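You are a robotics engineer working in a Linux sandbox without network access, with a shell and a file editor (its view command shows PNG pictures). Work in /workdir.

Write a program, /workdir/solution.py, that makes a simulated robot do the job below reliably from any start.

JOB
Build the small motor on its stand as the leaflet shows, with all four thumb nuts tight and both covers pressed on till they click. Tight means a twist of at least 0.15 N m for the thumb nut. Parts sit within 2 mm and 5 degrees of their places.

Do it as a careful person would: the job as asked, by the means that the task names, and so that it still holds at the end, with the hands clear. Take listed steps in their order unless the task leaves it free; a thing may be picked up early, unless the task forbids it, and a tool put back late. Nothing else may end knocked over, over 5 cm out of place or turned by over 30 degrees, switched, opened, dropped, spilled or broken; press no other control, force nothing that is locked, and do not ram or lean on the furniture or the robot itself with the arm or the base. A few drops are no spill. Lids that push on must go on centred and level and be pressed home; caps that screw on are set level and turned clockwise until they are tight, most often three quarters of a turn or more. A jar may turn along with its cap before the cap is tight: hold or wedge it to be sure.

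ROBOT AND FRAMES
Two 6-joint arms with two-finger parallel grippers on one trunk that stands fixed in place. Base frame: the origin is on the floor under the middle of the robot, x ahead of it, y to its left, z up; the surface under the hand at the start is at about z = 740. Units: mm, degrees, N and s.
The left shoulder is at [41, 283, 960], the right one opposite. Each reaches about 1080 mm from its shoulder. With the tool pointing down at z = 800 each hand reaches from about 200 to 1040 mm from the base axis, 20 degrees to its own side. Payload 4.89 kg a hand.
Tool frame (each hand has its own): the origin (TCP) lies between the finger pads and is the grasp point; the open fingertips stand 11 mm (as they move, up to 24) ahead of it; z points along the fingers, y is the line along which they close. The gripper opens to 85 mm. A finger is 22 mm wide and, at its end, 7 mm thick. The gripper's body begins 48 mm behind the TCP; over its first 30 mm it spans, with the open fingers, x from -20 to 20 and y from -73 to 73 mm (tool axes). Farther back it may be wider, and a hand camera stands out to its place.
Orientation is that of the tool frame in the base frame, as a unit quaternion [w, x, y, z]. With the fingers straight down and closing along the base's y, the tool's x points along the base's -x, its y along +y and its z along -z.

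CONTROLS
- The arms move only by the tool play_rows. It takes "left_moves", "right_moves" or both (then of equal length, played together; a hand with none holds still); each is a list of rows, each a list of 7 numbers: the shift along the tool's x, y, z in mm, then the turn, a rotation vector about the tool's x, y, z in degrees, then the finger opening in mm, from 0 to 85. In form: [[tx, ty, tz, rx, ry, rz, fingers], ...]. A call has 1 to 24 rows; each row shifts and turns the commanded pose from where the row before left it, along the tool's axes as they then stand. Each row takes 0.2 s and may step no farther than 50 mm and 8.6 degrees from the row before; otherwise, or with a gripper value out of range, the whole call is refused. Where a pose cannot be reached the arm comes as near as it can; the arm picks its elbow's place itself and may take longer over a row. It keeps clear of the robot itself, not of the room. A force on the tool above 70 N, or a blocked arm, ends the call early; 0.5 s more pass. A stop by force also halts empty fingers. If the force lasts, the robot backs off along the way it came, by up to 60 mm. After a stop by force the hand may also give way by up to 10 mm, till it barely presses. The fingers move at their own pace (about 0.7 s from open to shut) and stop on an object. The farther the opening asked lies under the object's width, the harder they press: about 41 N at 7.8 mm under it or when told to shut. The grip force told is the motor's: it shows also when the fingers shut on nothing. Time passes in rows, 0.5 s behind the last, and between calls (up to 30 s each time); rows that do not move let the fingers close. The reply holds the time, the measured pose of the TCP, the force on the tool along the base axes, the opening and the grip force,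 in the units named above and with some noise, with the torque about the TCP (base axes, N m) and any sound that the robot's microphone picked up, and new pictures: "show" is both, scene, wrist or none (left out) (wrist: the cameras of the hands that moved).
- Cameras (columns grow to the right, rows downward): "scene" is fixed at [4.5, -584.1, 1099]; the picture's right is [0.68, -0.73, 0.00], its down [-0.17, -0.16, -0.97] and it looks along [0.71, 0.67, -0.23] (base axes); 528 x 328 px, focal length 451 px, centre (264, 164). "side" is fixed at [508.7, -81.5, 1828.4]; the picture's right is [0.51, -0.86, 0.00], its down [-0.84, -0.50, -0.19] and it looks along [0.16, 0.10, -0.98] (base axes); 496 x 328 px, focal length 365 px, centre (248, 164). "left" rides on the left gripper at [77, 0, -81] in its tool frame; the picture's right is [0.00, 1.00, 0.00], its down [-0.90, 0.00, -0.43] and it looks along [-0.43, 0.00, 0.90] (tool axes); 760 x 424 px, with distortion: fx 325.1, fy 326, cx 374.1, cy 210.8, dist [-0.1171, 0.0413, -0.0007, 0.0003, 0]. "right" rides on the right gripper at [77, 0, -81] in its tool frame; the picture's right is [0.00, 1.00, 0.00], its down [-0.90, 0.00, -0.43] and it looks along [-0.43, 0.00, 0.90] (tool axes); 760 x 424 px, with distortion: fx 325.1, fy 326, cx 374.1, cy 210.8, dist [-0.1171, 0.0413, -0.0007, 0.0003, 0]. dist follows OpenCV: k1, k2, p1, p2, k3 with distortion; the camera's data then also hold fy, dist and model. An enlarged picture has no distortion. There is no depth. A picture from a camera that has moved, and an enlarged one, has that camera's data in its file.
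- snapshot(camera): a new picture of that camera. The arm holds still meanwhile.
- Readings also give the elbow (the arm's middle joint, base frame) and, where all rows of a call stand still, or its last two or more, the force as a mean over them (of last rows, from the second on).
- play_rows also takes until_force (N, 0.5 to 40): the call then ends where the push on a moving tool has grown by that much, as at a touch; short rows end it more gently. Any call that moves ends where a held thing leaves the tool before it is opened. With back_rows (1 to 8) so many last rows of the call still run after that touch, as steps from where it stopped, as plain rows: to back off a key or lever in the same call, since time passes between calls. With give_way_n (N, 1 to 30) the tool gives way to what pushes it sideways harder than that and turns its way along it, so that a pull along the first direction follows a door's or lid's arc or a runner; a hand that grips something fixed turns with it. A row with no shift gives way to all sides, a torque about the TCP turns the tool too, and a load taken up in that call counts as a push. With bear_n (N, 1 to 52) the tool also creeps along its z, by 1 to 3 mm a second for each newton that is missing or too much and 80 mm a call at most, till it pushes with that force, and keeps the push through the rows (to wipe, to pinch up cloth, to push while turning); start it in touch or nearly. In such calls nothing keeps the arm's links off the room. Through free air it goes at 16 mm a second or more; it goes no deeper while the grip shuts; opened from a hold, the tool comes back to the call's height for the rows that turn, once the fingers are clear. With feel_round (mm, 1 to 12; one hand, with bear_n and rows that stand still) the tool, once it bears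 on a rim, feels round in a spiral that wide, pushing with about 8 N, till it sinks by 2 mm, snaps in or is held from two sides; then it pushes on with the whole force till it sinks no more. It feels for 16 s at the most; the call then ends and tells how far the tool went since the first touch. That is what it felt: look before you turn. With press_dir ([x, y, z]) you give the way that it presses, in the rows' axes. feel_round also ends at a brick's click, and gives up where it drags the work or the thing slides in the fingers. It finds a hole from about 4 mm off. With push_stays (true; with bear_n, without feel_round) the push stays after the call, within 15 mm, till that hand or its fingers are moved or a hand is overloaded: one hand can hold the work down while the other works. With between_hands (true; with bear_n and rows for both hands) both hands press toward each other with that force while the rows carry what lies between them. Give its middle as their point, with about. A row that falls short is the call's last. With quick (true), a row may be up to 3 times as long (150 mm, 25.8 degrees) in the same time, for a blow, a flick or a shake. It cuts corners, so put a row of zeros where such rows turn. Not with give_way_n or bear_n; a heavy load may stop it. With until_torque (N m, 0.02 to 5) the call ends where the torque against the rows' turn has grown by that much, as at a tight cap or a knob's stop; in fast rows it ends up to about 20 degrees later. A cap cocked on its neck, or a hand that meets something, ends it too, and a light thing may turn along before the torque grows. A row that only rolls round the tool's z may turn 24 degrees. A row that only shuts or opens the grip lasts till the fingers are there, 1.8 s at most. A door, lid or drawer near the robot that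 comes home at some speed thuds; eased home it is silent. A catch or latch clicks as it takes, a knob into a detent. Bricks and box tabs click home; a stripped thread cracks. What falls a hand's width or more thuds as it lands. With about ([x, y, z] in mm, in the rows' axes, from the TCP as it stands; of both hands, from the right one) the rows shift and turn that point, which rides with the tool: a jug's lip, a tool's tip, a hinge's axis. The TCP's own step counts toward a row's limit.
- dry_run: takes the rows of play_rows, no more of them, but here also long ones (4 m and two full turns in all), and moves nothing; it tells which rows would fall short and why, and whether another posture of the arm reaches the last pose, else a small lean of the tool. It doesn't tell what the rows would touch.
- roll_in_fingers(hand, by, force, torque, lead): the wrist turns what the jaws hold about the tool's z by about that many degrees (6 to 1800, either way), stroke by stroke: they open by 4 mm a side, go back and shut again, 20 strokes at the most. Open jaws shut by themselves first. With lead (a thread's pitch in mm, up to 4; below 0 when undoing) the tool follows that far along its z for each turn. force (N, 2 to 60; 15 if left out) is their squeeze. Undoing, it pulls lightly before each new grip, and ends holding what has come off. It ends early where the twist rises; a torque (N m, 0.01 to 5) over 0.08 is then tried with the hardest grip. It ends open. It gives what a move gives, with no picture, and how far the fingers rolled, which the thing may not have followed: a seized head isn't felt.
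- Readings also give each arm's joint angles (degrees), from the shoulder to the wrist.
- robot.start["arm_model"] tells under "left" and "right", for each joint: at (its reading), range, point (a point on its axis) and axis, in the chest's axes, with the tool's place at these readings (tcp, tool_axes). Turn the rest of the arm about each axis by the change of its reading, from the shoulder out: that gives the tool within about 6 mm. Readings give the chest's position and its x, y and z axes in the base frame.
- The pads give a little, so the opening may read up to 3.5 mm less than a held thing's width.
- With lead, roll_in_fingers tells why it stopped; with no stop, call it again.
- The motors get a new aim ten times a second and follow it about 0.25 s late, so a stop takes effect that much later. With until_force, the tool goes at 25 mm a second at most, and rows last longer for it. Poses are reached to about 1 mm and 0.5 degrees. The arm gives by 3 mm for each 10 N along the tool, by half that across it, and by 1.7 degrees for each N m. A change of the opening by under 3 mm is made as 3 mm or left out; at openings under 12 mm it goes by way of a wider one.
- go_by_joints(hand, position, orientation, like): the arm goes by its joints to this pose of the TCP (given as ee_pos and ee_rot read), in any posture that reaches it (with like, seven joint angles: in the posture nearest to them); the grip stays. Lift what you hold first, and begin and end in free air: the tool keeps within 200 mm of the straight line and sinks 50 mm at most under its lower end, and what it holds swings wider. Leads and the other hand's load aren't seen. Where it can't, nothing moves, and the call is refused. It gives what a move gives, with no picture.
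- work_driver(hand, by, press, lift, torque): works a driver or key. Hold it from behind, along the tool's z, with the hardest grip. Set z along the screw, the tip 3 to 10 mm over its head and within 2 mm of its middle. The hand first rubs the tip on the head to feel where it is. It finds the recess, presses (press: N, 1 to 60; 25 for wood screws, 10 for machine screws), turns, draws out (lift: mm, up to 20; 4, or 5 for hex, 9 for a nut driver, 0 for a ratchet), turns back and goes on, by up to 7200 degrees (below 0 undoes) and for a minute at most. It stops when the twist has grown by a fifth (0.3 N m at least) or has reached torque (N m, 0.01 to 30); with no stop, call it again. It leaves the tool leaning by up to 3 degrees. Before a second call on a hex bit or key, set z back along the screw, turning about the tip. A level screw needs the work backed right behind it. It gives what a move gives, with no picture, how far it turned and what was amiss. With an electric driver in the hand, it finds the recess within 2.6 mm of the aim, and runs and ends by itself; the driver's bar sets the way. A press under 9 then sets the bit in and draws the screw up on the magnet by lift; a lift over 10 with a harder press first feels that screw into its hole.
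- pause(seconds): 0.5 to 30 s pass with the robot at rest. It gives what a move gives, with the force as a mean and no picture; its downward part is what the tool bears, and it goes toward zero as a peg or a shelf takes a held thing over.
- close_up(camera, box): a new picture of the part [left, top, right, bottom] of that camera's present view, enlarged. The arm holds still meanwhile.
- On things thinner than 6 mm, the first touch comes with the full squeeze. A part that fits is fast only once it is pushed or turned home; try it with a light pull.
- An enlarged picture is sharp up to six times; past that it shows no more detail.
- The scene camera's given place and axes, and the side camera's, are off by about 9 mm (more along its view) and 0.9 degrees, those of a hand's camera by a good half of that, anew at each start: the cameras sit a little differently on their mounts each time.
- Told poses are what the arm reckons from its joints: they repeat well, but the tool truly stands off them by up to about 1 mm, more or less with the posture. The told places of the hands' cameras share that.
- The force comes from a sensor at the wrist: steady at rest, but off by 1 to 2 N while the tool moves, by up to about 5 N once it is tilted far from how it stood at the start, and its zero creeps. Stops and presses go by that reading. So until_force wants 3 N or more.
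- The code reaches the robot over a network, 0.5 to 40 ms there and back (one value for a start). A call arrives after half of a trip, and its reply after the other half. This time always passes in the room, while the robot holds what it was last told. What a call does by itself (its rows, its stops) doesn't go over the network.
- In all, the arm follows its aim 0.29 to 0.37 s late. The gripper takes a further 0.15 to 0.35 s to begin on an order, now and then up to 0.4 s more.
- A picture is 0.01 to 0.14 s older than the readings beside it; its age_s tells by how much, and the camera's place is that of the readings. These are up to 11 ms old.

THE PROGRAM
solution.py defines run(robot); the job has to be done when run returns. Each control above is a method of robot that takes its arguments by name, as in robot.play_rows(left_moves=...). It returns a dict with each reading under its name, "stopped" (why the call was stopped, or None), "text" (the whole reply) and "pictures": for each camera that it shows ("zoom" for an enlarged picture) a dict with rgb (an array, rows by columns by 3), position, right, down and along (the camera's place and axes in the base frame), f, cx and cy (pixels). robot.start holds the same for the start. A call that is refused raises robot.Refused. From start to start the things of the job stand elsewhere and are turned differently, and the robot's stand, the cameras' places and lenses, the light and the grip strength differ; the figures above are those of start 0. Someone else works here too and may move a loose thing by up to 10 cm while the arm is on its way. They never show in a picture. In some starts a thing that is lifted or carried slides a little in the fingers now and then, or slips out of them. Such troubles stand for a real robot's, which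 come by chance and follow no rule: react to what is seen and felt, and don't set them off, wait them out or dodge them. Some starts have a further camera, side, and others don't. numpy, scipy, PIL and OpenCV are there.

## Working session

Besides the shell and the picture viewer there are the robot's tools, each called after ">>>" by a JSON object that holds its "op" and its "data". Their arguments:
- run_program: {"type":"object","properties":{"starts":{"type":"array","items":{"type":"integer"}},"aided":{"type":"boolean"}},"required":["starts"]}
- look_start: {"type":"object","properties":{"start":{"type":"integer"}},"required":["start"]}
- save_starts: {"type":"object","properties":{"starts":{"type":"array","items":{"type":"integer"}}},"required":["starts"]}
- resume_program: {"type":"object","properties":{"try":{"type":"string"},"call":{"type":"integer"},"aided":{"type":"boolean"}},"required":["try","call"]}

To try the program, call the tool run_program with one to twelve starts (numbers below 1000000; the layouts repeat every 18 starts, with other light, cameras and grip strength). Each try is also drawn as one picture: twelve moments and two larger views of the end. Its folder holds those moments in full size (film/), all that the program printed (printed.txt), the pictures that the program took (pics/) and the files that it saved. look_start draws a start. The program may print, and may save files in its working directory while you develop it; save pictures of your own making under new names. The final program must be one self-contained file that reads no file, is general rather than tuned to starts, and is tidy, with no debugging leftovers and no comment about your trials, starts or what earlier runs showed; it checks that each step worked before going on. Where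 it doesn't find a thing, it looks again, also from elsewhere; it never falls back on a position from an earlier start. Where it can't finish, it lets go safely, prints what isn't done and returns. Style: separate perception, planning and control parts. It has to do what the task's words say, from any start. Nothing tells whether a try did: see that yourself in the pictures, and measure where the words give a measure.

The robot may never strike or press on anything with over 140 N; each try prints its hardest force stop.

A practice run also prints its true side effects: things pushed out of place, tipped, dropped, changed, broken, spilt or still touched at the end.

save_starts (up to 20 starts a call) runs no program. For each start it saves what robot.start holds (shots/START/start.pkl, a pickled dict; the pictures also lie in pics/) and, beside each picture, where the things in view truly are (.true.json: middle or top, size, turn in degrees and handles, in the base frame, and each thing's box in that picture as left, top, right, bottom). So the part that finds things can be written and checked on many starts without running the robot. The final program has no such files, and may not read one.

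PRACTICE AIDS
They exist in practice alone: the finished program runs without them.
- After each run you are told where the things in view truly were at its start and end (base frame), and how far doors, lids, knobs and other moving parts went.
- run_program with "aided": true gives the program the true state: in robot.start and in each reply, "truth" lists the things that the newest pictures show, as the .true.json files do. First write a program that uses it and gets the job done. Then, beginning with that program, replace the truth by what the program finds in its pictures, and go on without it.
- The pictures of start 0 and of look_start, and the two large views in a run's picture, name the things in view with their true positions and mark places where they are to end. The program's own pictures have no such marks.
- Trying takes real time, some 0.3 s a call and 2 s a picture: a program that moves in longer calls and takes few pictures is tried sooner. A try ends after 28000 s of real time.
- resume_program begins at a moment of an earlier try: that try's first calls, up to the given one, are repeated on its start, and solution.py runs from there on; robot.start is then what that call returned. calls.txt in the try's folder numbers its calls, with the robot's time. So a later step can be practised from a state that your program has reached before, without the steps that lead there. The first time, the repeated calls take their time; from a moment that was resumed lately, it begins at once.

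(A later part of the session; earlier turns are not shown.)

```bash
cd /workdir; cat dev/src/70_build.py; cat dev/x14.py; cat dev/build.py
```

```text
# =================================================================================================
# The job: building the motor
# =================================================================================================

NUDGES = [(0, 0), (0, 0), (0.8, 0), (-0.8, 0), (0, 0.8), (0, -0.8)]  # aims tried in turn for a part that catches
NUT_SEATS = [seat for seat in SEATS if seat.kind is NUT]
NUT_TRAVEL = 4.75  # from the start of its thread to where a nut bears
ROUNDS = [(0.1, 10.0), (0.23, 4.0)]  # the nuts are tightened crosswise: N m, and degrees a row
MOST_MOVES = 24  # of parts, to fill one seat


class Builder(Scout):
    def __init__(self, robot):
        super().__init__(robot)
        self.mishaps = (Trouble, robot.Refused, ValueError)
        self.chance = np.random.default_rng(0)
        self.moves = 0  # made for the seat at hand
        self.to_do = []  # (what it is, how often it is tried, the step, its details)
        for seat in SEATS:
            self.to_do.append((f"fit the {seat.kind.name}", 12, self.fill, (seat,)))
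            if seat is NUT_SEATS[-1]:
                self.to_do += [("tighten the thumb nuts", 8, self.tighten, (nut, twist, step))
                               for twist, step in ROUNDS for nut in NUT_SEATS]

    # ---- taking a part and putting it down

    def close_in(self, plan):
        """Brings the open fingers down round a part, looking at it on the way; returns its pose."""
        grip, kind = plan.grip, plan.part.kind
        arm = self.hover(grip.side, grip.over(plan.source), grip.opening)
        pose = plan.source.raised(arm.level - TABLE_Z)
        for margin, reach, least in ((30, 5.0, 0.4), (12, 2.0, 0.3)):
            if arm.faces(pose.apply(kind.middle)):
                view = among(arm.look_at(hull(kind, pose), margin), self.bench.obstacles(plan.part))
                fit = fit_on_bench([view], kind, pose, reach)
                note(" on bench", fit.pose, fit.support, fit.count)
                if fit.support < (least if plan.part.stands else 0.7 * least):
                    raise Trouble("it isn't where it was")
                pose = fit.pose
            if arm.above(grip.over(pose)) > 3:
                arm.descend(grip.over(pose), max(75 - kind.height, 20))
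        if grip.opening - grip.width < 8:
            arm.settle(grip.over(pose))
        arm.move(grip.tool(pose), step=5, rest=0, until_force=6)
        return pose

    def pick(self, plan):
        note("plan", plan.part.kind, "FITS" if plan.fits else "LAYS", plan.grip.side, "lean", plan.grip.lean, "width", plan.grip.width, "depth", plan.grip.depth, "tilt", plan.source.tilt, plan.goal.tilt, plan.grip.tool(plan.source), plan.grip.tool(plan.goal), plan.cost)
        try:
            self.arms[plan.grip.side].grasp(plan.grip, self.close_in(plan), plan.part.stands)
        except Trouble:
            self.bench.letdowns.append(plan.part.middle)
            raise
        finally:
            self.bench.loose.remove(plan.part)

    def carry(self, goal):
        """Lifts the load over all that stands about and brings it above the goal."""
        arm, grip = self.arm, self.arm.load.grip
        arm.move(grip.aloft(arm.tool @ grip.held), grip.aloft(goal), step=30)
        return self.see_load()

    def let_go(self):
        self.arm.set_opening(self.arm.width + 8)
        self.arm.rise()

    def set_down(self, goal):
        """Lays the load on the bench; if it has been turned over or has slid on the way, looks how it lies now.

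        Where it touches early, another place is tried once; after that it is taken to hang lower than it seemed.
        """
        arm, load, bench = self.arm, self.arm.load, self.bench
        self.carry(goal)
        goal = laid(load.grip, goal.R, vec(*goal.apply(load.kind.middle)[:2], arm.level))
        tool, middle = load.grip.tool(goal), goal.apply(load.kind.middle)
        arm.touch_down(tool)
        note(" set down", arm.tool.p - tool.p, arm.force)
        if arm.above(tool) > (16 if load.doubtful else 4):
            load.doubtful = True
            bench.letdowns.append(middle)
            raise Trouble("something was in the way")
        self.let_go()
        if max(goal.tilt, load.source.tilt) < 1 and not load.doubtful:
            bench.loose.append(Part(load.kind, upright((*goal.p[:2], TABLE_Z), goal.yaw), 1.0))
        elif not self.inspect(load.kind, middle, up=goal.R[:, 2] + UP / 3 if load.kind is NUT else UP):
            self.seek(middle)

    def put_away(self):
        """Frees the hand: lays the load down at a free place, or else where it came from."""
        load, bench = self.arm.load, self.bench
        goal = plan_laying(load.grip, load.source.R, self.arm.tool @ load.grip.held, bench.stand, bench.obstacles(),
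                           lambda pose: not bench.letdowns_near(pose.p, 50))
        self.set_down(goal or load.source)

    def hand_over(self, plan):
        """Holds the load out to the other hand, which turns it the rest of the way and lays it down."""
        giver, taker, back = self.arm, self.arms[plan.taker.side], Pose(-90 * UP)
        out = plan.grip.tool(plan.goal)
        plumb = Pose(out.p, hand_down(hand_yaw(out.R)))
        giver.move(plan.grip.aloft(giver.tool @ plan.grip.held), plumb, out, step=30)
        self.see_load()
        pose = (giver.tool @ plan.grip.held).shifted(taker.stand.p - giver.stand.p)
        tool, taker.opening = plan.taker.tool(pose), plan.taker.opening
        try:
            taker.move(tool @ back, tool @ Pose(-22 * UP))
            taker.settle(tool @ Pose(-22 * UP), 1.0)
            taker.move(tool, step=3, until_force=6)
            taker.grasp(plan.taker, pose, False)
            giver.set_opening(giver.width + 14)
            self.arm = taker
        finally:
            idle = giver if self.arm is taker else taker
            idle.move(idle.tool @ back, step=15)
            self.park(idle)
        taker.move(plumb, step=30)
        taker.load.source = plan.taker.kind.around(plan.part.middle, plumb.R @ plan.taker.held.R)
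        self.put_away()

    # ---- bringing a part to its seat

    def put_in(self, seat, yaw):
        """Brings the load to its seat and feels it home; returns False for a nut that slides past its thread."""
        arm, grip, stand = self.arm, self.arm.load.grip, self.arm.stand
        slid = self.carry(seat.pose(stand, yaw))
        for attempt, nudge in enumerate(NUDGES):
            if slid and stance_cost(grip, seat.pose(self.bench.stand, yaw).raised(seat.rest), self.bench.obstacles(),
                                    min(grip.width + 8, 85), least=0.5) is None:
                raise Trouble("it has slid in the fingers")
            if attempt == 0:
                stand = self.see_motor(stand)
            arm.descend(grip.tool(seat.pose(stand, yaw)).raised(seat.entry + 10), 25)
            slid = self.see_load()
            stand = self.see_motor(stand)
            tool = grip.tool(seat.pose(stand, yaw)).shifted((*nudge, 0))
            checkpoint(self, "over " + seat.kind.name)
            arm.move(tool.raised(seat.entry + 2.5), step=6, rest=0, until_force=6)
            arm.settle(tool.raised(seat.entry + 2.5))
            note(" above", arm.tool.p - tool.p, arm.force)
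            home = arm.slide_home(tool, seat, feel_round=seat.firm and attempt > 0)
            if home or (seat.kind is NUT and arm.above(tool) < seat.rest):
                return home
            arm.shift(UP * (seat.entry + 10 - arm.above(tool)), 8)
        raise Trouble("it doesn't go home")

    def move_part(self, seat):
        """Moves one part: into the seat, or to the bench where that has to be done first."""
        bench = self.bench
        plan = plan_move(seat, bench, lambda: self.chance.random() * 2 * np.clip(self.moves - 3, 0, 6))
        if plan is None:
            part = bench.likeliest(seat.kind)[0]
            bench.loose.remove(part)
            bench.letdowns.append(part.middle)
            self.seek(part.middle)
            return
        self.pick(plan)
        if plan.fits:
            home = self.put_in(seat, plan.goal.yaw - seat.pose(bench.stand).yaw)
            bench.fitted.append(seat)
            self.let_go()
            checkpoint(self, "let go " + seat.kind.name)
            if home:
                self.verify(seat)
            else:
                note("REJECT nut")
                bench.reject(seat)
        elif plan.taker:
            self.hand_over(plan)
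        else:
            self.set_down(plan.goal)

    def place(self, seat):
        bench = self.bench
        while seat not in bench.fitted:
            self.moves += 1
            checkpoint(self, "move " + seat.kind.name)
            if self.moves > MOST_MOVES:
                raise Stuck(f"the {seat.kind.name} can't be brought to its place")
            if bench.likeliest(seat.kind):
                self.move_part(seat)
            else:
                self.seek(self.arm.tool.p, patience=6, least=0.35)
                if seat not in bench.fitted and not bench.likeliest(seat.kind):
                    raise Stuck(f"the {seat.kind.name} isn't to be found")

    # ---- pressing and screwing

    def press_on(self, seat, limit):
        """Presses on a part's top with shut fingers; returns how far above its place it went."""
        bench = self.bench
        plan = plan_press(seat.pose(bench.stand).raised(seat.kind.height), self.sides(), bench.obstacles(seat))
        if plan is None:
            raise Trouble("no hand can press on it")
        grip, top = plan
        arm = self.hover(grip.side, grip.tool(top).raised(8), 0.0)
        tool = grip.tool(top.shifted(self.see_motor(arm.stand).p - bench.stand.p))
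        arm.descend(tool.raised(seat.rest + 6), 15)
        height = arm.press(limit).p[2] - tool.p[2]
        note(" pressed to", height)
        arm.rise()
        return height

    def press_lid(self):
        """One finger presses the lid on while the other holds the loose end shield down."""
        plan = plan_lid_press(self.bench.stand, self.sides())
        if plan is None:
            raise Trouble("no hand can press on it")
        side, yaw, lean = plan
        stand = self.arms[side].stand
        tool = lid_press_pose(stand, yaw, lean)
        arm = self.hover(side, tool, 85.0)
        arm.descend(tool.raised(10), 15)
        arm.press(66, stand.apply(0.66 * LID_POINT + 0.34 * RIM_POINT))
        arm.rise()
        note(" shield", fit_motor(arm.look_at(stand.apply(MOTOR_BOUNDS), 8), self.bench.fitted, stand, (3, 1, 2, 1, 4, 1)))

    def snap_on(self, seat):
        snaps = sum(arm.snaps for arm in self.arms.values())
        if seat.kind is LID:
            self.press_lid()
        else:
            self.press_on(seat, 55)
        height = self.see_seated(seat)
        if sum(arm.snaps for arm in self.arms.values()) == snaps and (height is None or height > 0.8):
            raise Trouble("it didn't click")

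    def over_nut(self, seat):
        """Brings open fingers round a nut, at the beginning of their swing."""
        bench = self.bench
        stroke = plan_stroke(seat.pose(bench.stand).p, self.sides(), bench.obstacles(seat))
        if stroke is None:
            raise Trouble("no hand can turn it")
        note(" stroke", stroke.grip.side, stroke.grip.lean, stroke.first, stroke.last)
        grip, stand = stroke.grip, self.arms[stroke.grip.side].stand
        arm = self.hover(grip.side, grip.tool(upright(seat.pose(stand).p, stroke.first)).raised(12), grip.width + 9)
        place = seat.pose(self.see_motor(stand))
        tool = grip.tool(upright(place.p, stroke.first))
        arm.descend(tool, 14)
        arm.settle(tool, 0.3, 8)
        return stroke, place

    def run_down(self, seat):
        """Turns a nut down till it nearly bears; one that bore alone would tip the end shield."""
        (stroke, place), gap = self.over_nut(seat), NUT_TRAVEL
        for _ in range(3):
            bears = self.arm.screw(stroke, 360 * (gap - 0.5) / PITCH, 24.0, 0.1, hard=False)
            seen = nut_gap(self.arm.look_at(hull(NUT, place.raised(1)), 8), place)
            if bears or seen is None or seen < 1.0:
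                break
            gap = min(seen, NUT_TRAVEL)
        self.arm.rise()
        if seen is not None and seen > 1.8:
            raise Trouble("it doesn't run down its thread")

    def tighten(self, seat, twist, step):
        if seat not in self.bench.fitted:
            self.fill(seat)
        stroke, _ = self.over_nut(seat)
        tight = self.arm.screw(stroke, 720, step, twist, hard=True)
        if not tight and self.arm.comes_off():
            self.bench.reject(seat)
        self.arm.rise()
        if not tight:
            raise Trouble("it doesn't get tight")

    # ---- the whole job

    def fill(self, seat):
        """Brings a part to its seat and does what it needs there."""
        if seat in self.bench.fitted:
            self.look_from(self.arm.side, seat.middle(self.bench.stand), 980)
            self.verify(seat)
        self.place(seat)
        if seat.kind in (LID, COVER):
            self.snap_on(seat)
        elif seat.kind is NUT:
            self.run_down(seat)
        elif seat.kind is BEARING and not seat.firm and self.press_on(seat, 15) > 2:
            raise Trouble("it sticks")

    def recover(self):
        """After a trouble: frees the hand and looks at how things now stand."""
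        spot = self.arm.tool.p
        if self.arm.load:
            self.put_away()
        elif self.arm.opening < self.arm.width:
            self.let_go()
        self.seek(spot)

    def persist(self, tries, step, *details):
        """Does a step, and again after a trouble."""
        self.moves, self.bench.letdowns = 0, []
        for attempt in range(tries):
            try:
                if attempt:
                    self.recover()
                return step(*details)
            except self.mishaps as mishap:
                note("TROUBLE", details[0].kind, mishap, "at", self.arm.tool.p, "" if isinstance(mishap, Trouble) else traceback.format_exc())
                checkpoint(self, "trouble")
                trouble = mishap
        raise Stuck(trouble)

    def build(self):
        self.get_ready()
        checkpoint(self, "ready")
        while self.to_do:
            _, tries, step, details = self.to_do[0]
            self.persist(tries, step, *details)
            checkpoint(self, "done " + self.to_do[0][0])
            self.to_do.pop(0)

    def withdraw(self):
        """Lays down what the hand may hold and takes both hands out of the way."""
        for _ in range(3):
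            with contextlib.suppress(*self.mishaps):
                if self.arm.load:
                    self.put_away()
                for arm in self.arms.values():
                    self.park(arm)
                return


def run(robot):
    builder = Builder(robot)
    try:
        builder.build()
        print("The motor is built.")
    except (Stuck, *builder.mishaps) as trouble:
        print(f"Stopped: {trouble}. Not done: {', '.join(dict.fromkeys(step[0] for step in builder.to_do))}.")
    builder.withdraw()
# aided: up to the lid; the held lid is lowered many times with a deliberate offset, and wiggled in different ways
def spiral(arm,radius):
    s=np.linspace(0,1,23); a=4*np.pi*s; r=radius*np.sqrt(s)
    path=np.vstack([np.column_stack([r*np.cos(a),r*np.sin(a),0*a]),np.zeros(3)])
    return [np.concatenate([arm.tool.R.T@d,np.zeros(3)]) for d in np.diff(path,axis=0)]
_put_in=Builder.put_in
def put_in(s,seat,yaw):
    if seat.kind is LID and not getattr(s,'tried',0):
        s.tried=1; arm=s.arm; grip=arm.load.grip; stand=arm.stand
        s.carry(seat.pose(stand,yaw)); stand=s.see_motor(stand)
        rng=np.random.default_rng(int(abs(arm.tool.p[0])*100)); k=int(rng.integers(3)); done=0
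        for trial in range(16):
            arm.descend(grip.tool(seat.pose(stand,yaw)).raised(seat.entry+10),25)
            s.see_load(); stand=s.see_motor(stand)
            off=np.zeros(3) if trial<2 else turn(z=rng.uniform(0,360))@vec(0.7,0,0)
            tool=grip.tool(seat.pose(stand,yaw))
            arm.move(tool.shifted(off).raised(12.5),step=6,rest=0,until_force=6); arm.settle(tool.shifted(off).raised(12.5),tries=2)
            free=arm.force; touch=arm.lower(arm.above(tool)-4.5,1.5,3)
            first=arm.tool.p-tool.p; f1=arm.force-free; how='-'; mid=None
            if touch and first[2]>6.5:
                how='ABC'[(k+done)%3]; done+=1; down=[float(v) for v in -arm.tool.R[2]]
                if how=='A': arm.play(spiral(arm,1.3),bear_n=3,press_dir=down)
                elif how=='B': arm.play([np.concatenate([arm.tool.R.T@(-0.8*UP),np.zeros(3)])]+spiral(arm,1.3))
                else: arm.wait(3,bear_n=4,feel_round=2,press_dir=down)
                mid=(arm.tool.p-tool.p,arm.force-free)
                if arm.above(tool)>5.3: arm.lower(arm.above(tool)-4.5,1.5,3)
            note('TRIAL',how,'first',first,f1,'mid',mid,'end',arm.tool.p-tool.p,arm.force-free,'free',free)
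            arm.shift(UP*(seat.entry+10-arm.above(tool)),8)
            if done>=9: break
    return _put_in(s,seat,yaw)
Builder.put_in=put_in
def main(b):
    del b.to_do[3:]
    try:
        b.build(); print('lid on')
    except Stuck as e:
        note('STUCK',b.to_do[0][0],e); print('STUCK',b.to_do[0][0],e)
    b.withdraw()
"""build.py [-final] [-ck FILE] tails...   lines holding only a note(...) call are dropped in the final build"""
import glob,sys,re,base64,ast
a=sys.argv[1:]
s=''.join(open(f).read() for f in sorted(glob.glob('/workdir/dev/src/*.py')))
if a[:1]==['-final']:
    drop=set()
    for n in ast.walk(ast.parse(s)):
        if isinstance(n,ast.Expr) and isinstance(n.value,ast.Call) and getattr(n.value.func,'id','') in('note','checkpoint'):
            drop|=set(range(n.lineno,n.end_lineno+1))
    s=''.join(l for k,l in enumerate(s.splitlines(True),1) if k not in drop)
else:
    ck=None
    if a[:1]==['-ck']: ck=open(glob.glob(a[1])[0],'rb').read(); a=a[2:]
    s+='\nCK=%r\n'%(ck and base64.b64encode(ck))
    for t in ['dbg']+a: s+='\n'+open(f'/workdir/dev/{t}.py').read()
open('/workdir/solution.py','w').write(s); compile(s,'s','exec')
```

```bash
cd /workdir; cat dev/src/60_scout.py
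```

```text
# =================================================================================================
# The job: what is known of the bench
# =================================================================================================

class Bench:
    def __init__(self):
        self.stand = self.leaflet = self.post = None
        self.loose = []
        self.fitted = []  # the seats that have their parts
        self.letdowns = []  # the points that were looked at or reached for in vain

    def motor(self, stand, without=None):
        return [(STAND, stand)] + [(seat.kind.shape, seat.pose(stand)) for seat in self.fitted if seat is not without]

    def fixtures(self, without=None):
        things = self.motor(self.stand, without) if self.stand else []
        if self.leaflet:
            things += [(LEAFLET_SHEET, self.leaflet @ LEAFLET_FRONT), (LEAFLET_FLOOR, self.leaflet)]
        return things + ([(POST.shape, self.post)] if self.post else [])

    def obstacles(self, without=None):
        return self.fixtures(without) + [(part.kind.shape, part.pose) for part in self.loose if part is not without]

    def wanted(self, kind):
        return kind.count - sum(seat.kind is kind for seat in self.fitted)

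    def likeliest(self, kind):
        """The loose parts of a kind, no more of them than there can be."""
        return sorted((part for part in self.loose if part.kind is kind), key=lambda p: -p.score)[:self.wanted(kind)]

    def missing(self):
        return [kind for kind in KINDS if len(self.likeliest(kind)) < self.wanted(kind)]

    def next_seat(self):
        return first_of(seat for seat in SEATS if seat not in self.fitted)

    def letdowns_near(self, point, radius):
        return sum(np.linalg.norm((other - point)[:2]) < radius for other in self.letdowns)

    def forget(self, view):
        """Forgets the parts that a wide picture shows to have gone."""
        view = among(view, self.fixtures())
        colours = colour_map(view)
        self.loose = [part for part in self.loose if not has_gone(view, colours, part)]

    def survey(self, view):
        """Takes in a wide picture of the bench as it is at first, with all parts upright."""
        self.forget(view)
        for seen in detect(among(view, self.fixtures()), KINDS + [POST] * (self.post is None)):
            known = [p for p in self.loose if np.linalg.norm((p.pose.p - seen.pose.p)[:2]) < 6 + p.kind.radius / 2]
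            if seen.kind is POST:
                self.post = seen.pose
            elif all(seen.score > part.score for part in known):
                self.loose = [part for part in self.loose if part not in known] + [seen]

    def clues(self, view):
        """(kind, middle) for each place in a wide picture where a missing part may be."""
        self.forget(view)
        things = self.fixtures() + [(kind.shape, part.pose) for kind in KINDS for part in self.likeliest(kind)]
        standing = [(part.kind, part.middle) for part in detect(among(view, things), self.missing())]
        return standing + [(kind, middle) for kind in self.missing() for middle in strays(view, things, kind)[:3]]

    def add(self, part):
        """Takes in a part that has been seen closely; it may lie in the seat that is to be filled next."""
        seat = self.next_seat()
        if seat.kind is part.kind and seat.holds(part.pose, self.stand):
            self.fitted.append(seat)
        else:
            self.loose.append(part)

    def reject(self, seat):
        """A nut that sits on its rod without the thread taking it is upside down, and counts as loose again."""
        self.fitted.remove(seat)
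        self.loose.append(Part(NUT, upended(NUT, seat.pose(self.stand)), 1.0))


# =================================================================================================
# The job: getting about and looking
# =================================================================================================

# Where a hand looks round from: x and y from the stand, and its yaw.
LOOKOUTS = [(-30, 140, 35), (-30, -140, -35), (-30, -420, 35), (-30, 420, -35), (-220, -150, 0), (-220, 150, 0),
            (130, -280, -35), (130, 280, 35), (-220, -440, -35), (-220, 440, 35), (130, -520, 0), (130, 520, 0),
            (-20, 200, -80), (-20, -200, 80), (-100, 0, 0), (-60, -700, -20), (-60, 700, 20)]
AXES = np.vstack([np.eye(3), -np.eye(3)])


class Scout:
    """Takes the empty hands about, and keeps what is known of the bench up to date with their cameras."""

    def __init__(self, robot):
        self.arms = {side: Arm(robot, side) for side in SIDES}
        self.arm = self.arms["left"]  # the one at work
        self.bench = Bench()

    def go(self, arm, target):
        """Rises and goes to a pose at a safe height, by the front of the bench if the straight way isn't clear."""
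        arm.rise()
        if passable(arm.side, arm.tool, target, 85.0, self.bench.fixtures()):
            arm.move(target)
        else:
            arm.move(Pose((640, (arm.tool.p[1] + target.p[1]) / 2, 1000), hand_down()), target)

    def park(self, arm):
        home = Pose((560, 640 * SIDES[arm.side], 1000), hand_down())
        if np.linalg.norm(arm.tool.p - home.p) > 30:
            self.go(arm, home)

    def travel(self, side, target, opening=85.0):
        """Sets a hand to work at a pose at a safe height, with the other one out of the way."""
        for other in self.arms.values():
            if other.side != side:
                self.park(other)
        self.arm = self.arms[side]
        self.arm.rise()
        self.arm.opening = opening
        self.go(self.arm, target)
        return self.arm

    def hover(self, side, tool, opening):
        return self.travel(side, tool.raised(max(HOVER_Z - tool.p[2], 15)), opening)

    def look_from(self, side, spot, height, yaw=0.0):
        """Brings a hand as near to this place as it may go."""
        place, shoulder = vec(*spot[:2], height), vec(60, 420 * SIDES[side], height)
        for back, lean in itertools.product(range(0, 600, 20), (0.0, 8.0)):
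            tool = Pose(place + back * unit(shoulder - place), hand_down(yaw, lean))
            if reaches(side, tool, 10) and clearance(side, tool, 85, self.bench.fixtures()) > 20:
                return self.travel(side, tool)
        raise Trouble("there is no place to look from")

    def sides(self, spot=None):
        """The handier hand first: the one on a spot's side of the bench, else the one at work."""
        aside = 0 if spot is None else spot[1] - self.bench.stand.p[1]
        handier = self.arm.side if abs(aside) < 160 else "left" if aside > 0 else "right"
        return sorted(SIDES, key=lambda side: side != handier)

    def look_round(self, spot, yaw=0.0):
        return self.look_from(self.sides(spot)[0], spot, 1030, yaw).overview()

    def lookouts(self):
        return [(self.bench.stand.p + (x, y, 0), yaw) for x, y, yaw in LOOKOUTS]

    # ---- getting to know the bench

    def find_stand(self):
        found = [find_stand(arm.view(arm.lens)) for arm in self.arms.values()]
        for spot in [(720, 100), (800, -50), (800, 250), (600, 100)]:
            if max(score for score, _ in found) < 0.85:
                found.append(find_stand(self.travel("left", Pose((*spot, 1060), hand_down(0, 8))).snapshot()))
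        score, stand = max(found, key=lambda f: f[0])
        note("stand", score, stand)
        if score < 0.7:
            raise Stuck("the stand isn't to be seen")
        return stand

    def calibrate(self, arm):
        """Finds how the camera truly sits on the hand, from its own pads and the stand; and so the stand."""
        pads, views, guess = [], [], self.bench.stand
        for opening in (85.0, 12.0):
            if abs(arm.width - opening) > 1:
                arm.set_opening(opening, rest=2)
            view = arm.close_up((190, 205, 570, 417))
            view.screens = []
            pads.append((view, pad_shape(arm.width)))
        arm.mount = fit_mount(pads)
        for yaw in (30 * SIDES[arm.side], -30 * SIDES[arm.side]):
            self.look_from(arm.side, guess.p + (10, 0, 0), 950, yaw)
            if not views:
                guess = locate_stand(arm.look_at(guess.apply(MOTOR_BOUNDS), 40), guess)
            views.append(arm.look_at(guess.apply(MOTOR_BOUNDS), 8))
        support, arm.mount, arm.stand = fit_mount_and_stand(pads, views, arm.mount, guess)
        note("joint", arm.side, arm.mount, support, arm.stand)
        return support

    def get_ready(self):
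        """Finds the stand, the cameras' true places, the leaflet and the loose parts."""
        bench, views = self.bench, []
        bench.stand = self.find_stand()
        for side, dy in (("right", -270), ("left", 290)):
            own = [self.look_from(side, bench.stand.p + (dx, dy, 0), 1060).overview() for dx in (-130, 70)]
            if not any(self.calibrate(self.arm) > least for least in (0.75, 0.7, 0.55)):
                raise Stuck("the stand isn't seen clearly")
            for view in own:
                view.pose = view.told @ self.arm.mount
            bench.stand, views = self.arm.stand.raised(TABLE_Z - self.arm.level), views + own
        views.append(self.look_from("left", bench.stand.p + (70, 0, 0), 1060).overview())
        bench.leaflet = find_leaflet(self.arm.snapshot(), bench.stand)[1]
        note("leaflet", bench.stand.local(bench.leaflet.p), bench.leaflet.yaw)
        views.append(self.look_from("left", bench.stand.p + (-130, 0, 0), 1060).overview())
        for view in reversed(views):
            bench.survey(view)
        for spot, yaw in self.lookouts()[:8]:
            if bench.missing():
                bench.survey(self.look_round(spot, yaw))
        note("post", bench.post, "parts", [(p.kind, p.pose.p[:2].round(), p.score) for p in bench.loose])
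        if bench.missing():
            self.seek(bench.stand.p)

    # ---- finding a part again

    def inspect(self, kind, point, least=0.45, up=UP):
        """Looks at a point from several sides; returns whether a part of this kind was found to lie there."""
        bench, seat = self.bench, self.bench.next_seat()
        others = [part for part in bench.loose if np.linalg.norm(part.middle - point) > 10]
        things = bench.fixtures() + [(part.kind.shape, part.pose) for part in others]
        posts = {side: [plan_view(side, point, 8 + kind.bulk / 2, bearings, things) for bearings in BEARINGS]
                 for side in self.sides(point)}
        side = min(posts, key=lambda s: posts[s].count(None))
        box = point + 0.9 * kind.bulk * AXES
        views = [self.travel(side, tool).look_at(box, 10) for tool in filter(None, posts[side])]
        if len(views) < 2:
            views.append(self.look_from(side, point, point[2] + 200).look_at(box, 10))
        seated = seat.pose(self.arm.stand).raised(seat.rest / 2)
        guesses = [seated] * bool(seat.kind is kind and np.linalg.norm(seated.apply(kind.middle) - point) < 25)
        fit = fit_fallen([among(view, things) for view in views], kind, point, guesses)
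        note(" inspected", kind, point, len(views), "views", fit and (fit.pose, fit.pose.tilt, fit.support, fit.count, convinces(fit, views, kind, least)))
        if fit is None or not convinces(fit, views, kind, least):
            bench.letdowns.append(point)
            return False
        bench.loose = others
        pose = at_rest(kind, fit.pose.shifted(bench.stand.p - self.arm.stand.p), bench.stand, up)
        bench.add(Part(kind, pose, 1.0))
        note("  ->", "seated" if seat in bench.fitted else (bench.loose[-1].pose, bench.loose[-1].pose.tilt, bench.loose[-1].stands))
        return True

    def seek(self, spot, patience=3, least=0.45):
        """Looks round a spot, and then from one place after another till every part is accounted for."""
        bench, seat = self.bench, self.bench.next_seat()
        lookouts = sorted(self.lookouts(), key=lambda lookout: np.linalg.norm((lookout[0] - spot)[:2]))
        for number, (place, yaw) in enumerate([(spot, 0.0)] + lookouts):
            clues = bench.clues(self.look_round(place, yaw))
            note("looked", place[:2], "missing", bench.missing(), "clues", [(k, p.round()) for k, p in clues])
            if number == 4 and seat:
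                clues.append((seat.kind, seat.middle(bench.stand)))
            for kind, point in clues:
                if kind in bench.missing() and bench.letdowns_near(point, 15) < patience:
                    self.inspect(kind, point, least)
            if not bench.missing():
                return

    # ---- close looks

    def see_motor(self, otherwise):
        """The stand's frame as the front end shield now lies in it, seen from where the hand is."""
        arm = self.arm
        view = arm.look_at(arm.stand.apply(MOTOR_BOUNDS), 8)
        if arm.load:
            view = among(view, [(arm.load.kind.shape, view.tool @ arm.load.grip.held)])
        fit = fit_motor(view, self.bench.fitted, arm.stand, (1, 1, 0.5, 0, 0, 0.3))
        note(" motor", fit.values, fit.support, fit.count)
        return fit.pose if fit.count > 100 and fit.support > 0.5 else otherwise

    def see_load(self):
        """Finds the held part's pose in the fingers anew; returns whether it has slid or swung there.

        A new pose counts only if it doesn't match the earlier picture as well.
        """
        arm, load = self.arm, self.arm.load
        view = arm.look_at(hull(load.kind, arm.tool @ load.gripped), 10)
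        fit = refit_in_hand(view, load.kind, load.gripped, load.grip.pivot)
        note(" load", fit.values, fit.support, fit.count)
        load.grip.held = fit.pose
        if fit.support < 0.8 * load.support or np.linalg.norm(fit.values[:3]) > 0.8:
            wide = search_in_hand(view, load.kind, load.gripped, load.grip.pivot)
            earlier = refit_in_hand(load.view, load.kind, wide.pose, load.grip.pivot)
            note(" load, wide", load.gripped.inverse() @ wide.pose, wide.support, wide.count, "earlier", earlier.support, load.support)
            if wide.support > fit.support + 0.08 and earlier.support < load.support - 0.12:
                load.grip.held = load.gripped = wide.pose
                load.view, load.support, load.doubtful = view, wide.support, True
                return True
        return False

    def see_seated(self, seat):
        """How far above its place a part stands on the motor; None if it isn't seen there."""
        stand = self.see_motor(self.arm.stand)
        place = seat.pose(stand)
        view = among(self.arm.look_at(hull(seat.kind, place), 12), self.bench.motor(stand, without=seat))
        fit = fit_seated(view, seat.kind, place, seat.entry)
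        note(" seated", fit.pose.p - place.p, fit.values[5], fit.support, fit.count)
        return fit.pose.p[2] - place.p[2] if fit.support > seat.clarity else None

    def verify(self, seat):
        """Looks whether a part lies in its seat; if it is found to lie otherwise, it counts as loose again."""
        bench, height = self.bench, self.see_seated(seat)
        if height is None or not seat.allows(height):
            note("DOUBT", seat.kind)
            bench.fitted.remove(seat)
            if not self.inspect(seat.kind, seat.middle(bench.stand)):
                self.seek(seat.middle(bench.stand))
            if seat not in bench.fitted and seat.kind in bench.missing():
                bench.fitted.append(seat)
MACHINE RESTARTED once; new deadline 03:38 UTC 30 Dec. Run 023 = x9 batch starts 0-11
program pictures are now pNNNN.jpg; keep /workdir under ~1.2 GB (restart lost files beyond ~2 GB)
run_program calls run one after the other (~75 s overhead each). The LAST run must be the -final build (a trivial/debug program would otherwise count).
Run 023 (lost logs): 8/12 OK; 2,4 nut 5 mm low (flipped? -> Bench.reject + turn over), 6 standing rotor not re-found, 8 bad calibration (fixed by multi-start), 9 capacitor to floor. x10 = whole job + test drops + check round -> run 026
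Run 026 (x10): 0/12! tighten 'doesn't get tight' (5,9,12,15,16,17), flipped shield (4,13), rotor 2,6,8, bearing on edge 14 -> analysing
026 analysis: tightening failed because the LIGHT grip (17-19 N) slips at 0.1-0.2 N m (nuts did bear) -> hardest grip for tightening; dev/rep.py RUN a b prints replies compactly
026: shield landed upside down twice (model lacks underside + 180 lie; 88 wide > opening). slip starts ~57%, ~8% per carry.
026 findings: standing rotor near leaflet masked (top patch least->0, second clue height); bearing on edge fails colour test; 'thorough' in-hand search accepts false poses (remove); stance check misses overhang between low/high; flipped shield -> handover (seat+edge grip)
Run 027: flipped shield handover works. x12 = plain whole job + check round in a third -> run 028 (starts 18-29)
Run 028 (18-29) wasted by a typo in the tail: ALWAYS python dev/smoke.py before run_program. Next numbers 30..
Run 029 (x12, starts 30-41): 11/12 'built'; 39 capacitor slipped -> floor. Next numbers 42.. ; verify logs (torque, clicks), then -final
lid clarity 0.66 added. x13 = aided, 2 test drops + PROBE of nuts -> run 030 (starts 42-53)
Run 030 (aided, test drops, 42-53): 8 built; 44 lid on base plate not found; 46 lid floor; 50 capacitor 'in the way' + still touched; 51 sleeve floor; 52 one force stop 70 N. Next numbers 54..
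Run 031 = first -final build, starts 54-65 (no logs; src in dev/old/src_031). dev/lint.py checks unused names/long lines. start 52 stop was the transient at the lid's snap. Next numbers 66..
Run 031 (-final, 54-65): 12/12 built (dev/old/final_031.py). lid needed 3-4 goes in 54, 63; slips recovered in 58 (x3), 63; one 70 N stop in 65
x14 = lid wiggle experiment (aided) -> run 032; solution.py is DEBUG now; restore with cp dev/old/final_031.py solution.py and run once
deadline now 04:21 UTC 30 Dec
```

```bash
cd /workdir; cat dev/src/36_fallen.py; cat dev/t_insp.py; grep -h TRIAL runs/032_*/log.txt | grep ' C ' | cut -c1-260
```

```text
# =================================================================================================
# Perception: parts that have fallen
# =================================================================================================

def landing(view, pixel, things, height):
    """The point on a pixel's ray that is so high above the bench, or above what stands on it."""
    points = view.pose.p + unit(view.rays(pixel)) * np.arange(60.0, 1200.0)[:, None]
    room = np.min([shape.distance(pose.local(points - UP * height)) for shape, pose in things], axis=0)
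    return points[np.argmax((room < 0) | (points[:, 2] < TABLE_Z + height))]


def odd_pixels(view, things):
    """Marks what is neither the bench nor one of the known things."""
    colours, light = colour_map(view), colour_offsets(view)[2]
    solids = sorted(((solid, pose) for shape, pose in things for solid in shape.solids),
                    key=lambda thing: thing[1].apply(thing[0].hull())[:, 2].max())
    covered = np.zeros(colours.shape, np.uint8)
    for number, (solid, pose) in enumerate(solids, 2):
        paint(covered, view, pose.apply(solid.hull()), 1, int(2 * view.scale(pose.p)) + 1)
        if any(solid is other for other in PLAIN):
            top = frame(solid.half_x - 3, solid.half_y - 3, solid.high, solid.at, solid.corner, 8)[:, :3]
            paint(covered, view, pose.apply(top), number, 1)
    odd = (covered == 0) & (colours != MAT) & (bench_top(colours) > 0)
    for number in np.unique(covered[covered > 1]):
        face = covered == number
        odd |= face & (np.isin(colours, (GOLD, RED, GREEN, BLUE)) | (abs(light - np.median(light[face])) > 0.8))
    return odd & (colours != UNKNOWN)


def strays(view, things, kind):
    """The middles of the odd blobs in a picture that may be a part of this kind, the likeliest first."""
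    scale = view.focal[0] / (view.pose.p[2] - TABLE_Z)
    odd, colours = odd_pixels(view, things).astype(np.uint8), colour_map(view)
    for operation, size in ((cv2.MORPH_OPEN, 2.0), (cv2.MORPH_CLOSE, 3.0), (cv2.MORPH_OPEN, 4.0)):
        disc = cv2.getStructuringElement(cv2.MORPH_ELLIPSE, (int(size * scale) + 1,) * 2)
        odd = cv2.morphologyEx(odd, operation, disc)
    _, labels, stats, centres = cv2.connectedComponentsWithStats(odd)
    found = []
    for number, centre in enumerate(centres[1:], 1):
        size = np.sqrt(stats[number, cv2.CC_STAT_AREA]) / view.scale(view.on_level(centre, TABLE_Z)) / kind.bulk
        share = np.isin(colours[labels == number], kind.patches[0][1]).mean()
        if 0.4 < size < 1.9 and (share > 0.04 or kind is WHEEL):
            heights = [0.35 * kind.bulk] + [WAISTS[ROTOR]] * (kind is ROTOR)
            found += [(abs(np.log(size)) - share, landing(view, centre, things, height)) for height in heights]
    return [middle for _, middle in sorted(found, key=lambda f: f[0])]


def lies(kind):
    """The ways in which a part may come to rest, as turns from upright; most look much the same upside down."""
    if kind.period:
        return [turn(), turn(x=90), turn(x=180) if kind is SHIELD else turn(y=90)]
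    return [turn(y=tilt) for tilt in ((0, 124, 180) if kind is WHEEL else (0, 90))]


def sweep(view, shape, pose, shifts, step):
    """How well a shape's edges match the picture with its pose shifted by each of the shifts."""
    across = np.linalg.svd((pose.p - view.pose.p)[None])[2][1:]
    cells, back = np.unique(np.round(shifts @ across.T / step), axis=0, return_inverse=True)
    points, normals = edges_in_view(view, shape, pose)
    if len(points) < 12:
        return np.zeros(len(shifts))
    poses = [pose.shifted(step * cell @ across) for cell in cells]
    return edge_scores(view, points, normals, poses, 0.55 * step)[back.ravel()]


def best_shift(views, kind, pose, reach, step):
    """(score, pose) for the shift by up to so many mm at which a part's edges match all views best."""
    grid = np.mgrid[-reach:reach:0.7 * step, -reach:reach:0.7 * step, -13:13:0.7 * step].reshape(3, -1).T
    shifts = grid[np.linalg.norm(grid, axis=1) < reach]
    scores = sum(sweep(view, kind.shape, pose, shifts, step) for view in views)
    scores[kind.lowest(pose) + shifts[:, 2] < TABLE_Z - 2 - step / 2] = 0
    return scores.max(), pose.shifted(shifts[scores.argmax()])


def rough_poses(views, kind, middle, step):
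    """For each lie, the poses round a point whose edges match all views best."""
    swing = 110 * step / np.hypot(kind.radius, kind.height / 2)
    for lie in lies(kind):
        span = kind.period or 360.0 * (abs(lie[2, 2]) < 0.9)
        found = [best_shift(views, kind, kind.around(middle, turn(z=yaw) @ lie), 9 + kind.bulk / 4, step)
                 for yaw in np.linspace(0, span, int(span / swing) + 1, endpoint=False)]
        scores = np.array([score for score, _ in found])
        peaks = np.flatnonzero((scores >= np.roll(scores, 1)) & (scores >= np.roll(scores, -1)))
        yield from (found[k][1] for k in peaks[np.argsort(-scores[peaks])[:2]] if scores[k] > 0)


def leaning_poses(views, kind, pose, step):
    """The best matches among the poses that lean away from this one, as a part does that rests on another."""
    flat, middle = squared(pose.R, 2, kind.period), pose.apply(kind.middle)
    leans = [turn(*turn(z=way) @ (angle, 0, 0)) for angle in (15, 30, 45) for way in range(0, 360, 30)]
    found = [best_shift(views, kind, kind.around(middle, lean @ flat), 5 + kind.bulk / 8, step) for lean in leans]
    return [pose for _, pose in sorted(found, key=lambda f: -f[0])[:4]]


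def fit_freely(views, kind, guess, step):
    """Refines a part's place and lie."""
    middle = Pose(guess.apply(kind.middle))
    fit = fit_edges(lambda x: [(v, v.pose, kind.shape, middle.nudged(x) @ middle.inverse() @ guess) for v in views],
                    (3, 3, 3, 8, 8, 8), np.geomspace(1.5 * step, 0.6, 6))
    fit.pose = middle.nudged(fit.values) @ middle.inverse() @ guess
    return fit


def look_alikes(kind, pose):
    """The poses in which the part takes up about the same room as in this one."""
    turns = Rotation.create_group("O").as_matrix() if kind.period else [turn(), turn(x=180)]
    return [kind.around(pose.apply(kind.middle), pose.R @ R) for R in turns
            if np.abs(np.abs(R) @ kind.size - kind.size).max() < 3 and (R[:, 0].sum() > 0 or not kind.period)]


def marks_match(views, kind, pose):
    """How well the part's marks show where this pose puts them, up to 1; 0.4 if none would show."""
    matches = []
    for view, (points, normal, dark) in itertools.product(views, MARKS.get(kind, [])):
        points = pose.apply(points)
        facing = unit(view.pose.p - points.mean(0)) @ pose.R @ normal
        if facing > 0.2 and unhidden(view, points[::9], view.screens, 0.0).mean() > 0.8:
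            tones = read_pixels(view.tones(0.45 * view.scale(pose.p)), view.project(points))
            matches.append(max((tones[~dark].mean(0) - tones[dark].mean(0)) * dark.std() / (tones.std(0) + 0.05)))
    return np.mean(matches) if matches else 0.4


def fit_fallen(views, kind, middle, guesses=()):
    """How a part lies near a point, from views of it from several sides; None if there is nothing to fit."""
    step = np.clip(kind.bulk / 10, 1.3, 3.0)
    fits = [fit_freely(views, kind, pose, step) for pose in [*guesses, *rough_poses(views, kind, middle, step)]]
    best = max(fits, key=lambda f: f.support, default=None)
    if best and best.support < 0.52:
        leaning = [fit_freely(views, kind, pose, step) for pose in leaning_poses(views, kind, best.pose, step)]
        fits += [fit for fit in leaning if fit.support > max(best.support + 0.08, 0.48)]
    for fit in sorted(fits, key=lambda f: -f.support)[:2]:
        fits += [fit_freely(views, kind, pose, step / 2) for pose in look_alikes(kind, fit.pose)]
    return max(fits, key=lambda f: f.support + 0.7 * marks_match(views, kind, f.pose), default=None)


def convinces(fit, views, kind, least):
    """Whether a fit shows the part. The shiny rotor has faint edges, and the motor has many that match by chance."""
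    found = np.concatenate([colour_map(view)[silhouette(view, kind, fit.pose)] for view in views])
    in_colour = np.isin(found, kind.patches[0][1]).sum() > 0.12 * len(found)
    least += 0.08 * (kind.lowest(fit.pose) > TABLE_Z + 20) - 0.1 * (kind is ROTOR)
    return fit.support > (least if in_colour else 0.66)


def upended(kind, pose):
    return kind.around(pose.apply(kind.middle), pose.R @ turn(x=180))


def at_rest(kind, pose, stand, up):
    """A fitted pose made exact, where the part plainly lies on the bench or on the stand's base plate.

    A part whose ends look alike is taken to have its top toward up.
    """
    if kind in (*EITHER_WAY_UP, NUT) and pose.R[:, 2] @ up < 0:
        pose = upended(kind, pose)
    middle = pose.apply(kind.middle)
    on_plate = BASE_PLATE.distance(stand.local(middle) * (1, 1, 0) + UP * BASE_PLATE.high) <= 0.1
    level = stand.p[2] + BASE_PLATE.high if on_plate else TABLE_Z
    for guess in (kind.around(middle, squared(pose.R, 2, kind.period)), pose):
        if angle_between(guess.R, pose.R) < 8 and abs(kind.lowest(guess) - level) < 3:
            return guess.raised(level - kind.lowest(guess))
    return pose
from lib import *
import time
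def cks(r): return sorted(int(f[-8:-4]) for f in glob.glob(rundir(r)+'/ck_*.pkl'))
for a in sys.argv[1:]:
    r,_,ns=a.partition(':'); ns=[int(x) for x in ns.split(',') if x]
    for n,kind,point,pics,old in inspections(r):
        if ns and n not in ns: continue
        b=ck(r,n-1); bench=b.bench
        things=bench.fixtures()+[(p.kind.shape,p.pose) for p in bench.loose if np.linalg.norm(p.middle-point)>10]
        views=[bview(r,k,b) for k in pics]; t=time.time()
        fit=fit_fallen([among(v,things) for v in views],kind,point)
        print(r,n,kind.name,point,'| was',old[old.index('>')+1:].strip(),'| now',fit.pose.apply(kind.middle),f'{fit.pose.tilt:.0f} {fit.support:.2f}',convinces(fit,views,kind,0.45),f'{time.time()-t:.0f}s',flush=True)
[110] TRIAL C first [-0.06  0.26  7.47] [-0.6  0.3  0.2] mid ([-0.16 -0.64  1.07] [-0.1  0.3  1.5]) end [-0.16 -0.64  1.07] [-0.1  0.3  1.5] free [ 0.3 -0.5  0.2]
[138] TRIAL C first [ 1.19 -0.15  7.96] [0.4 0.  1.7] mid ([ 1.09 -0.55  1.26] [-0.1  0.   1.3]) end [ 1.09 -0.55  1.26] [-0.1  0.   1.3] free [-0.1 -0.6 -0.4]
[165] TRIAL C first [-0.32 -0.34  7.88] [0.4 0.4 0.8] mid ([-0.12 -0.54  1.08] [0.7 0.1 1.3]) end [-0.12 -0.54  1.08] [0.7 0.1 1.3] free [-0.4 -0.4  0.3]
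[138] TRIAL C first [-0.57  0.5   8.29] [ 0.3 -0.4  1.1] mid ([ 0.23 -1.2   1.29] [-0.7  0.   1.5]) end [ 0.23 -1.2   1.29] [-0.7  0.   1.5] free [ 0.2  0.2 -0.6]
[178] TRIAL C first [0.79 0.3  8.35] [0.3 0.2 1.6] mid ([-0.21  0.    1.05] [0.  0.2 0.8]) end [-0.21  0.    1.05] [0.  0.2 0.8] free [0.  0.1 0.2]
[206] TRIAL C first [-0.37  0.51  8.07] [-0.3 -0.3  0.6] mid ([0.03 0.11 1.07] [ 0.1 -0.5  0.4]) end [0.03 0.11 1.07] [ 0.1 -0.5  0.4] free [0.  0.5 0. ]
[118] TRIAL C first [ 0.41 -0.08  7.39] [0.2 0.5 0.7] mid ([-0.19  0.12  0.89] [-0.2  0.5  1.4]) end [-0.19  0.12  0.89] [-0.2  0.5  1.4] free [ 0.3 -0.3  1. ]
[152] TRIAL C first [0.98 0.13 7.32] [ 0.4 -0.5  0.9] mid ([-1.02  1.23  1.82] [ 0.6 -0.9  3.4]) end [-1.02  1.23  1.82] [ 0.6 -0.9  3.4] free [ 0.   0.  -0.3]
[178] TRIAL C first [0.38 0.91 7.64] [ 0.7 -0.3 -0.4] mid ([-0.22  0.01  0.74] [ 0.2 -0.5 -0.2]) end [-0.22  0.01  0.74] [ 0.2 -0.5 -0.2] free [-0.1 -0.4  0.8]
[276] TRIAL C first [ 0.64 -0.49  7.76] [0.7 0.5 1.5] mid ([-0.06  0.31  2.36] [ 0.2 -0.1  2.4]) end [-0.06  0.31  2.36] [ 0.2 -0.1  2.4] free [-0.3 -0.3  0.2]
[301] TRIAL C first [-0.51  0.83  8.1 ] [-0.2 -0.5  1.6] mid ([-0.01 -0.67  1.4 ] [-0.3  0.5  1.3]) end [-0.01 -0.67  1.4 ] [-0.3  0.5  1.3] free [-0.7 -0.1  0.4]
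[330] TRIAL C first [-0.85  0.28  8.07] [ 0.3 -0.3  1. ] mid ([ 0.15 -0.92  1.17] [ 0.5 -0.1  1.9]) end [ 0.15 -0.92  1.17] [ 0.5 -0.1  1.9] free [-1.   0.4  0.6]
```

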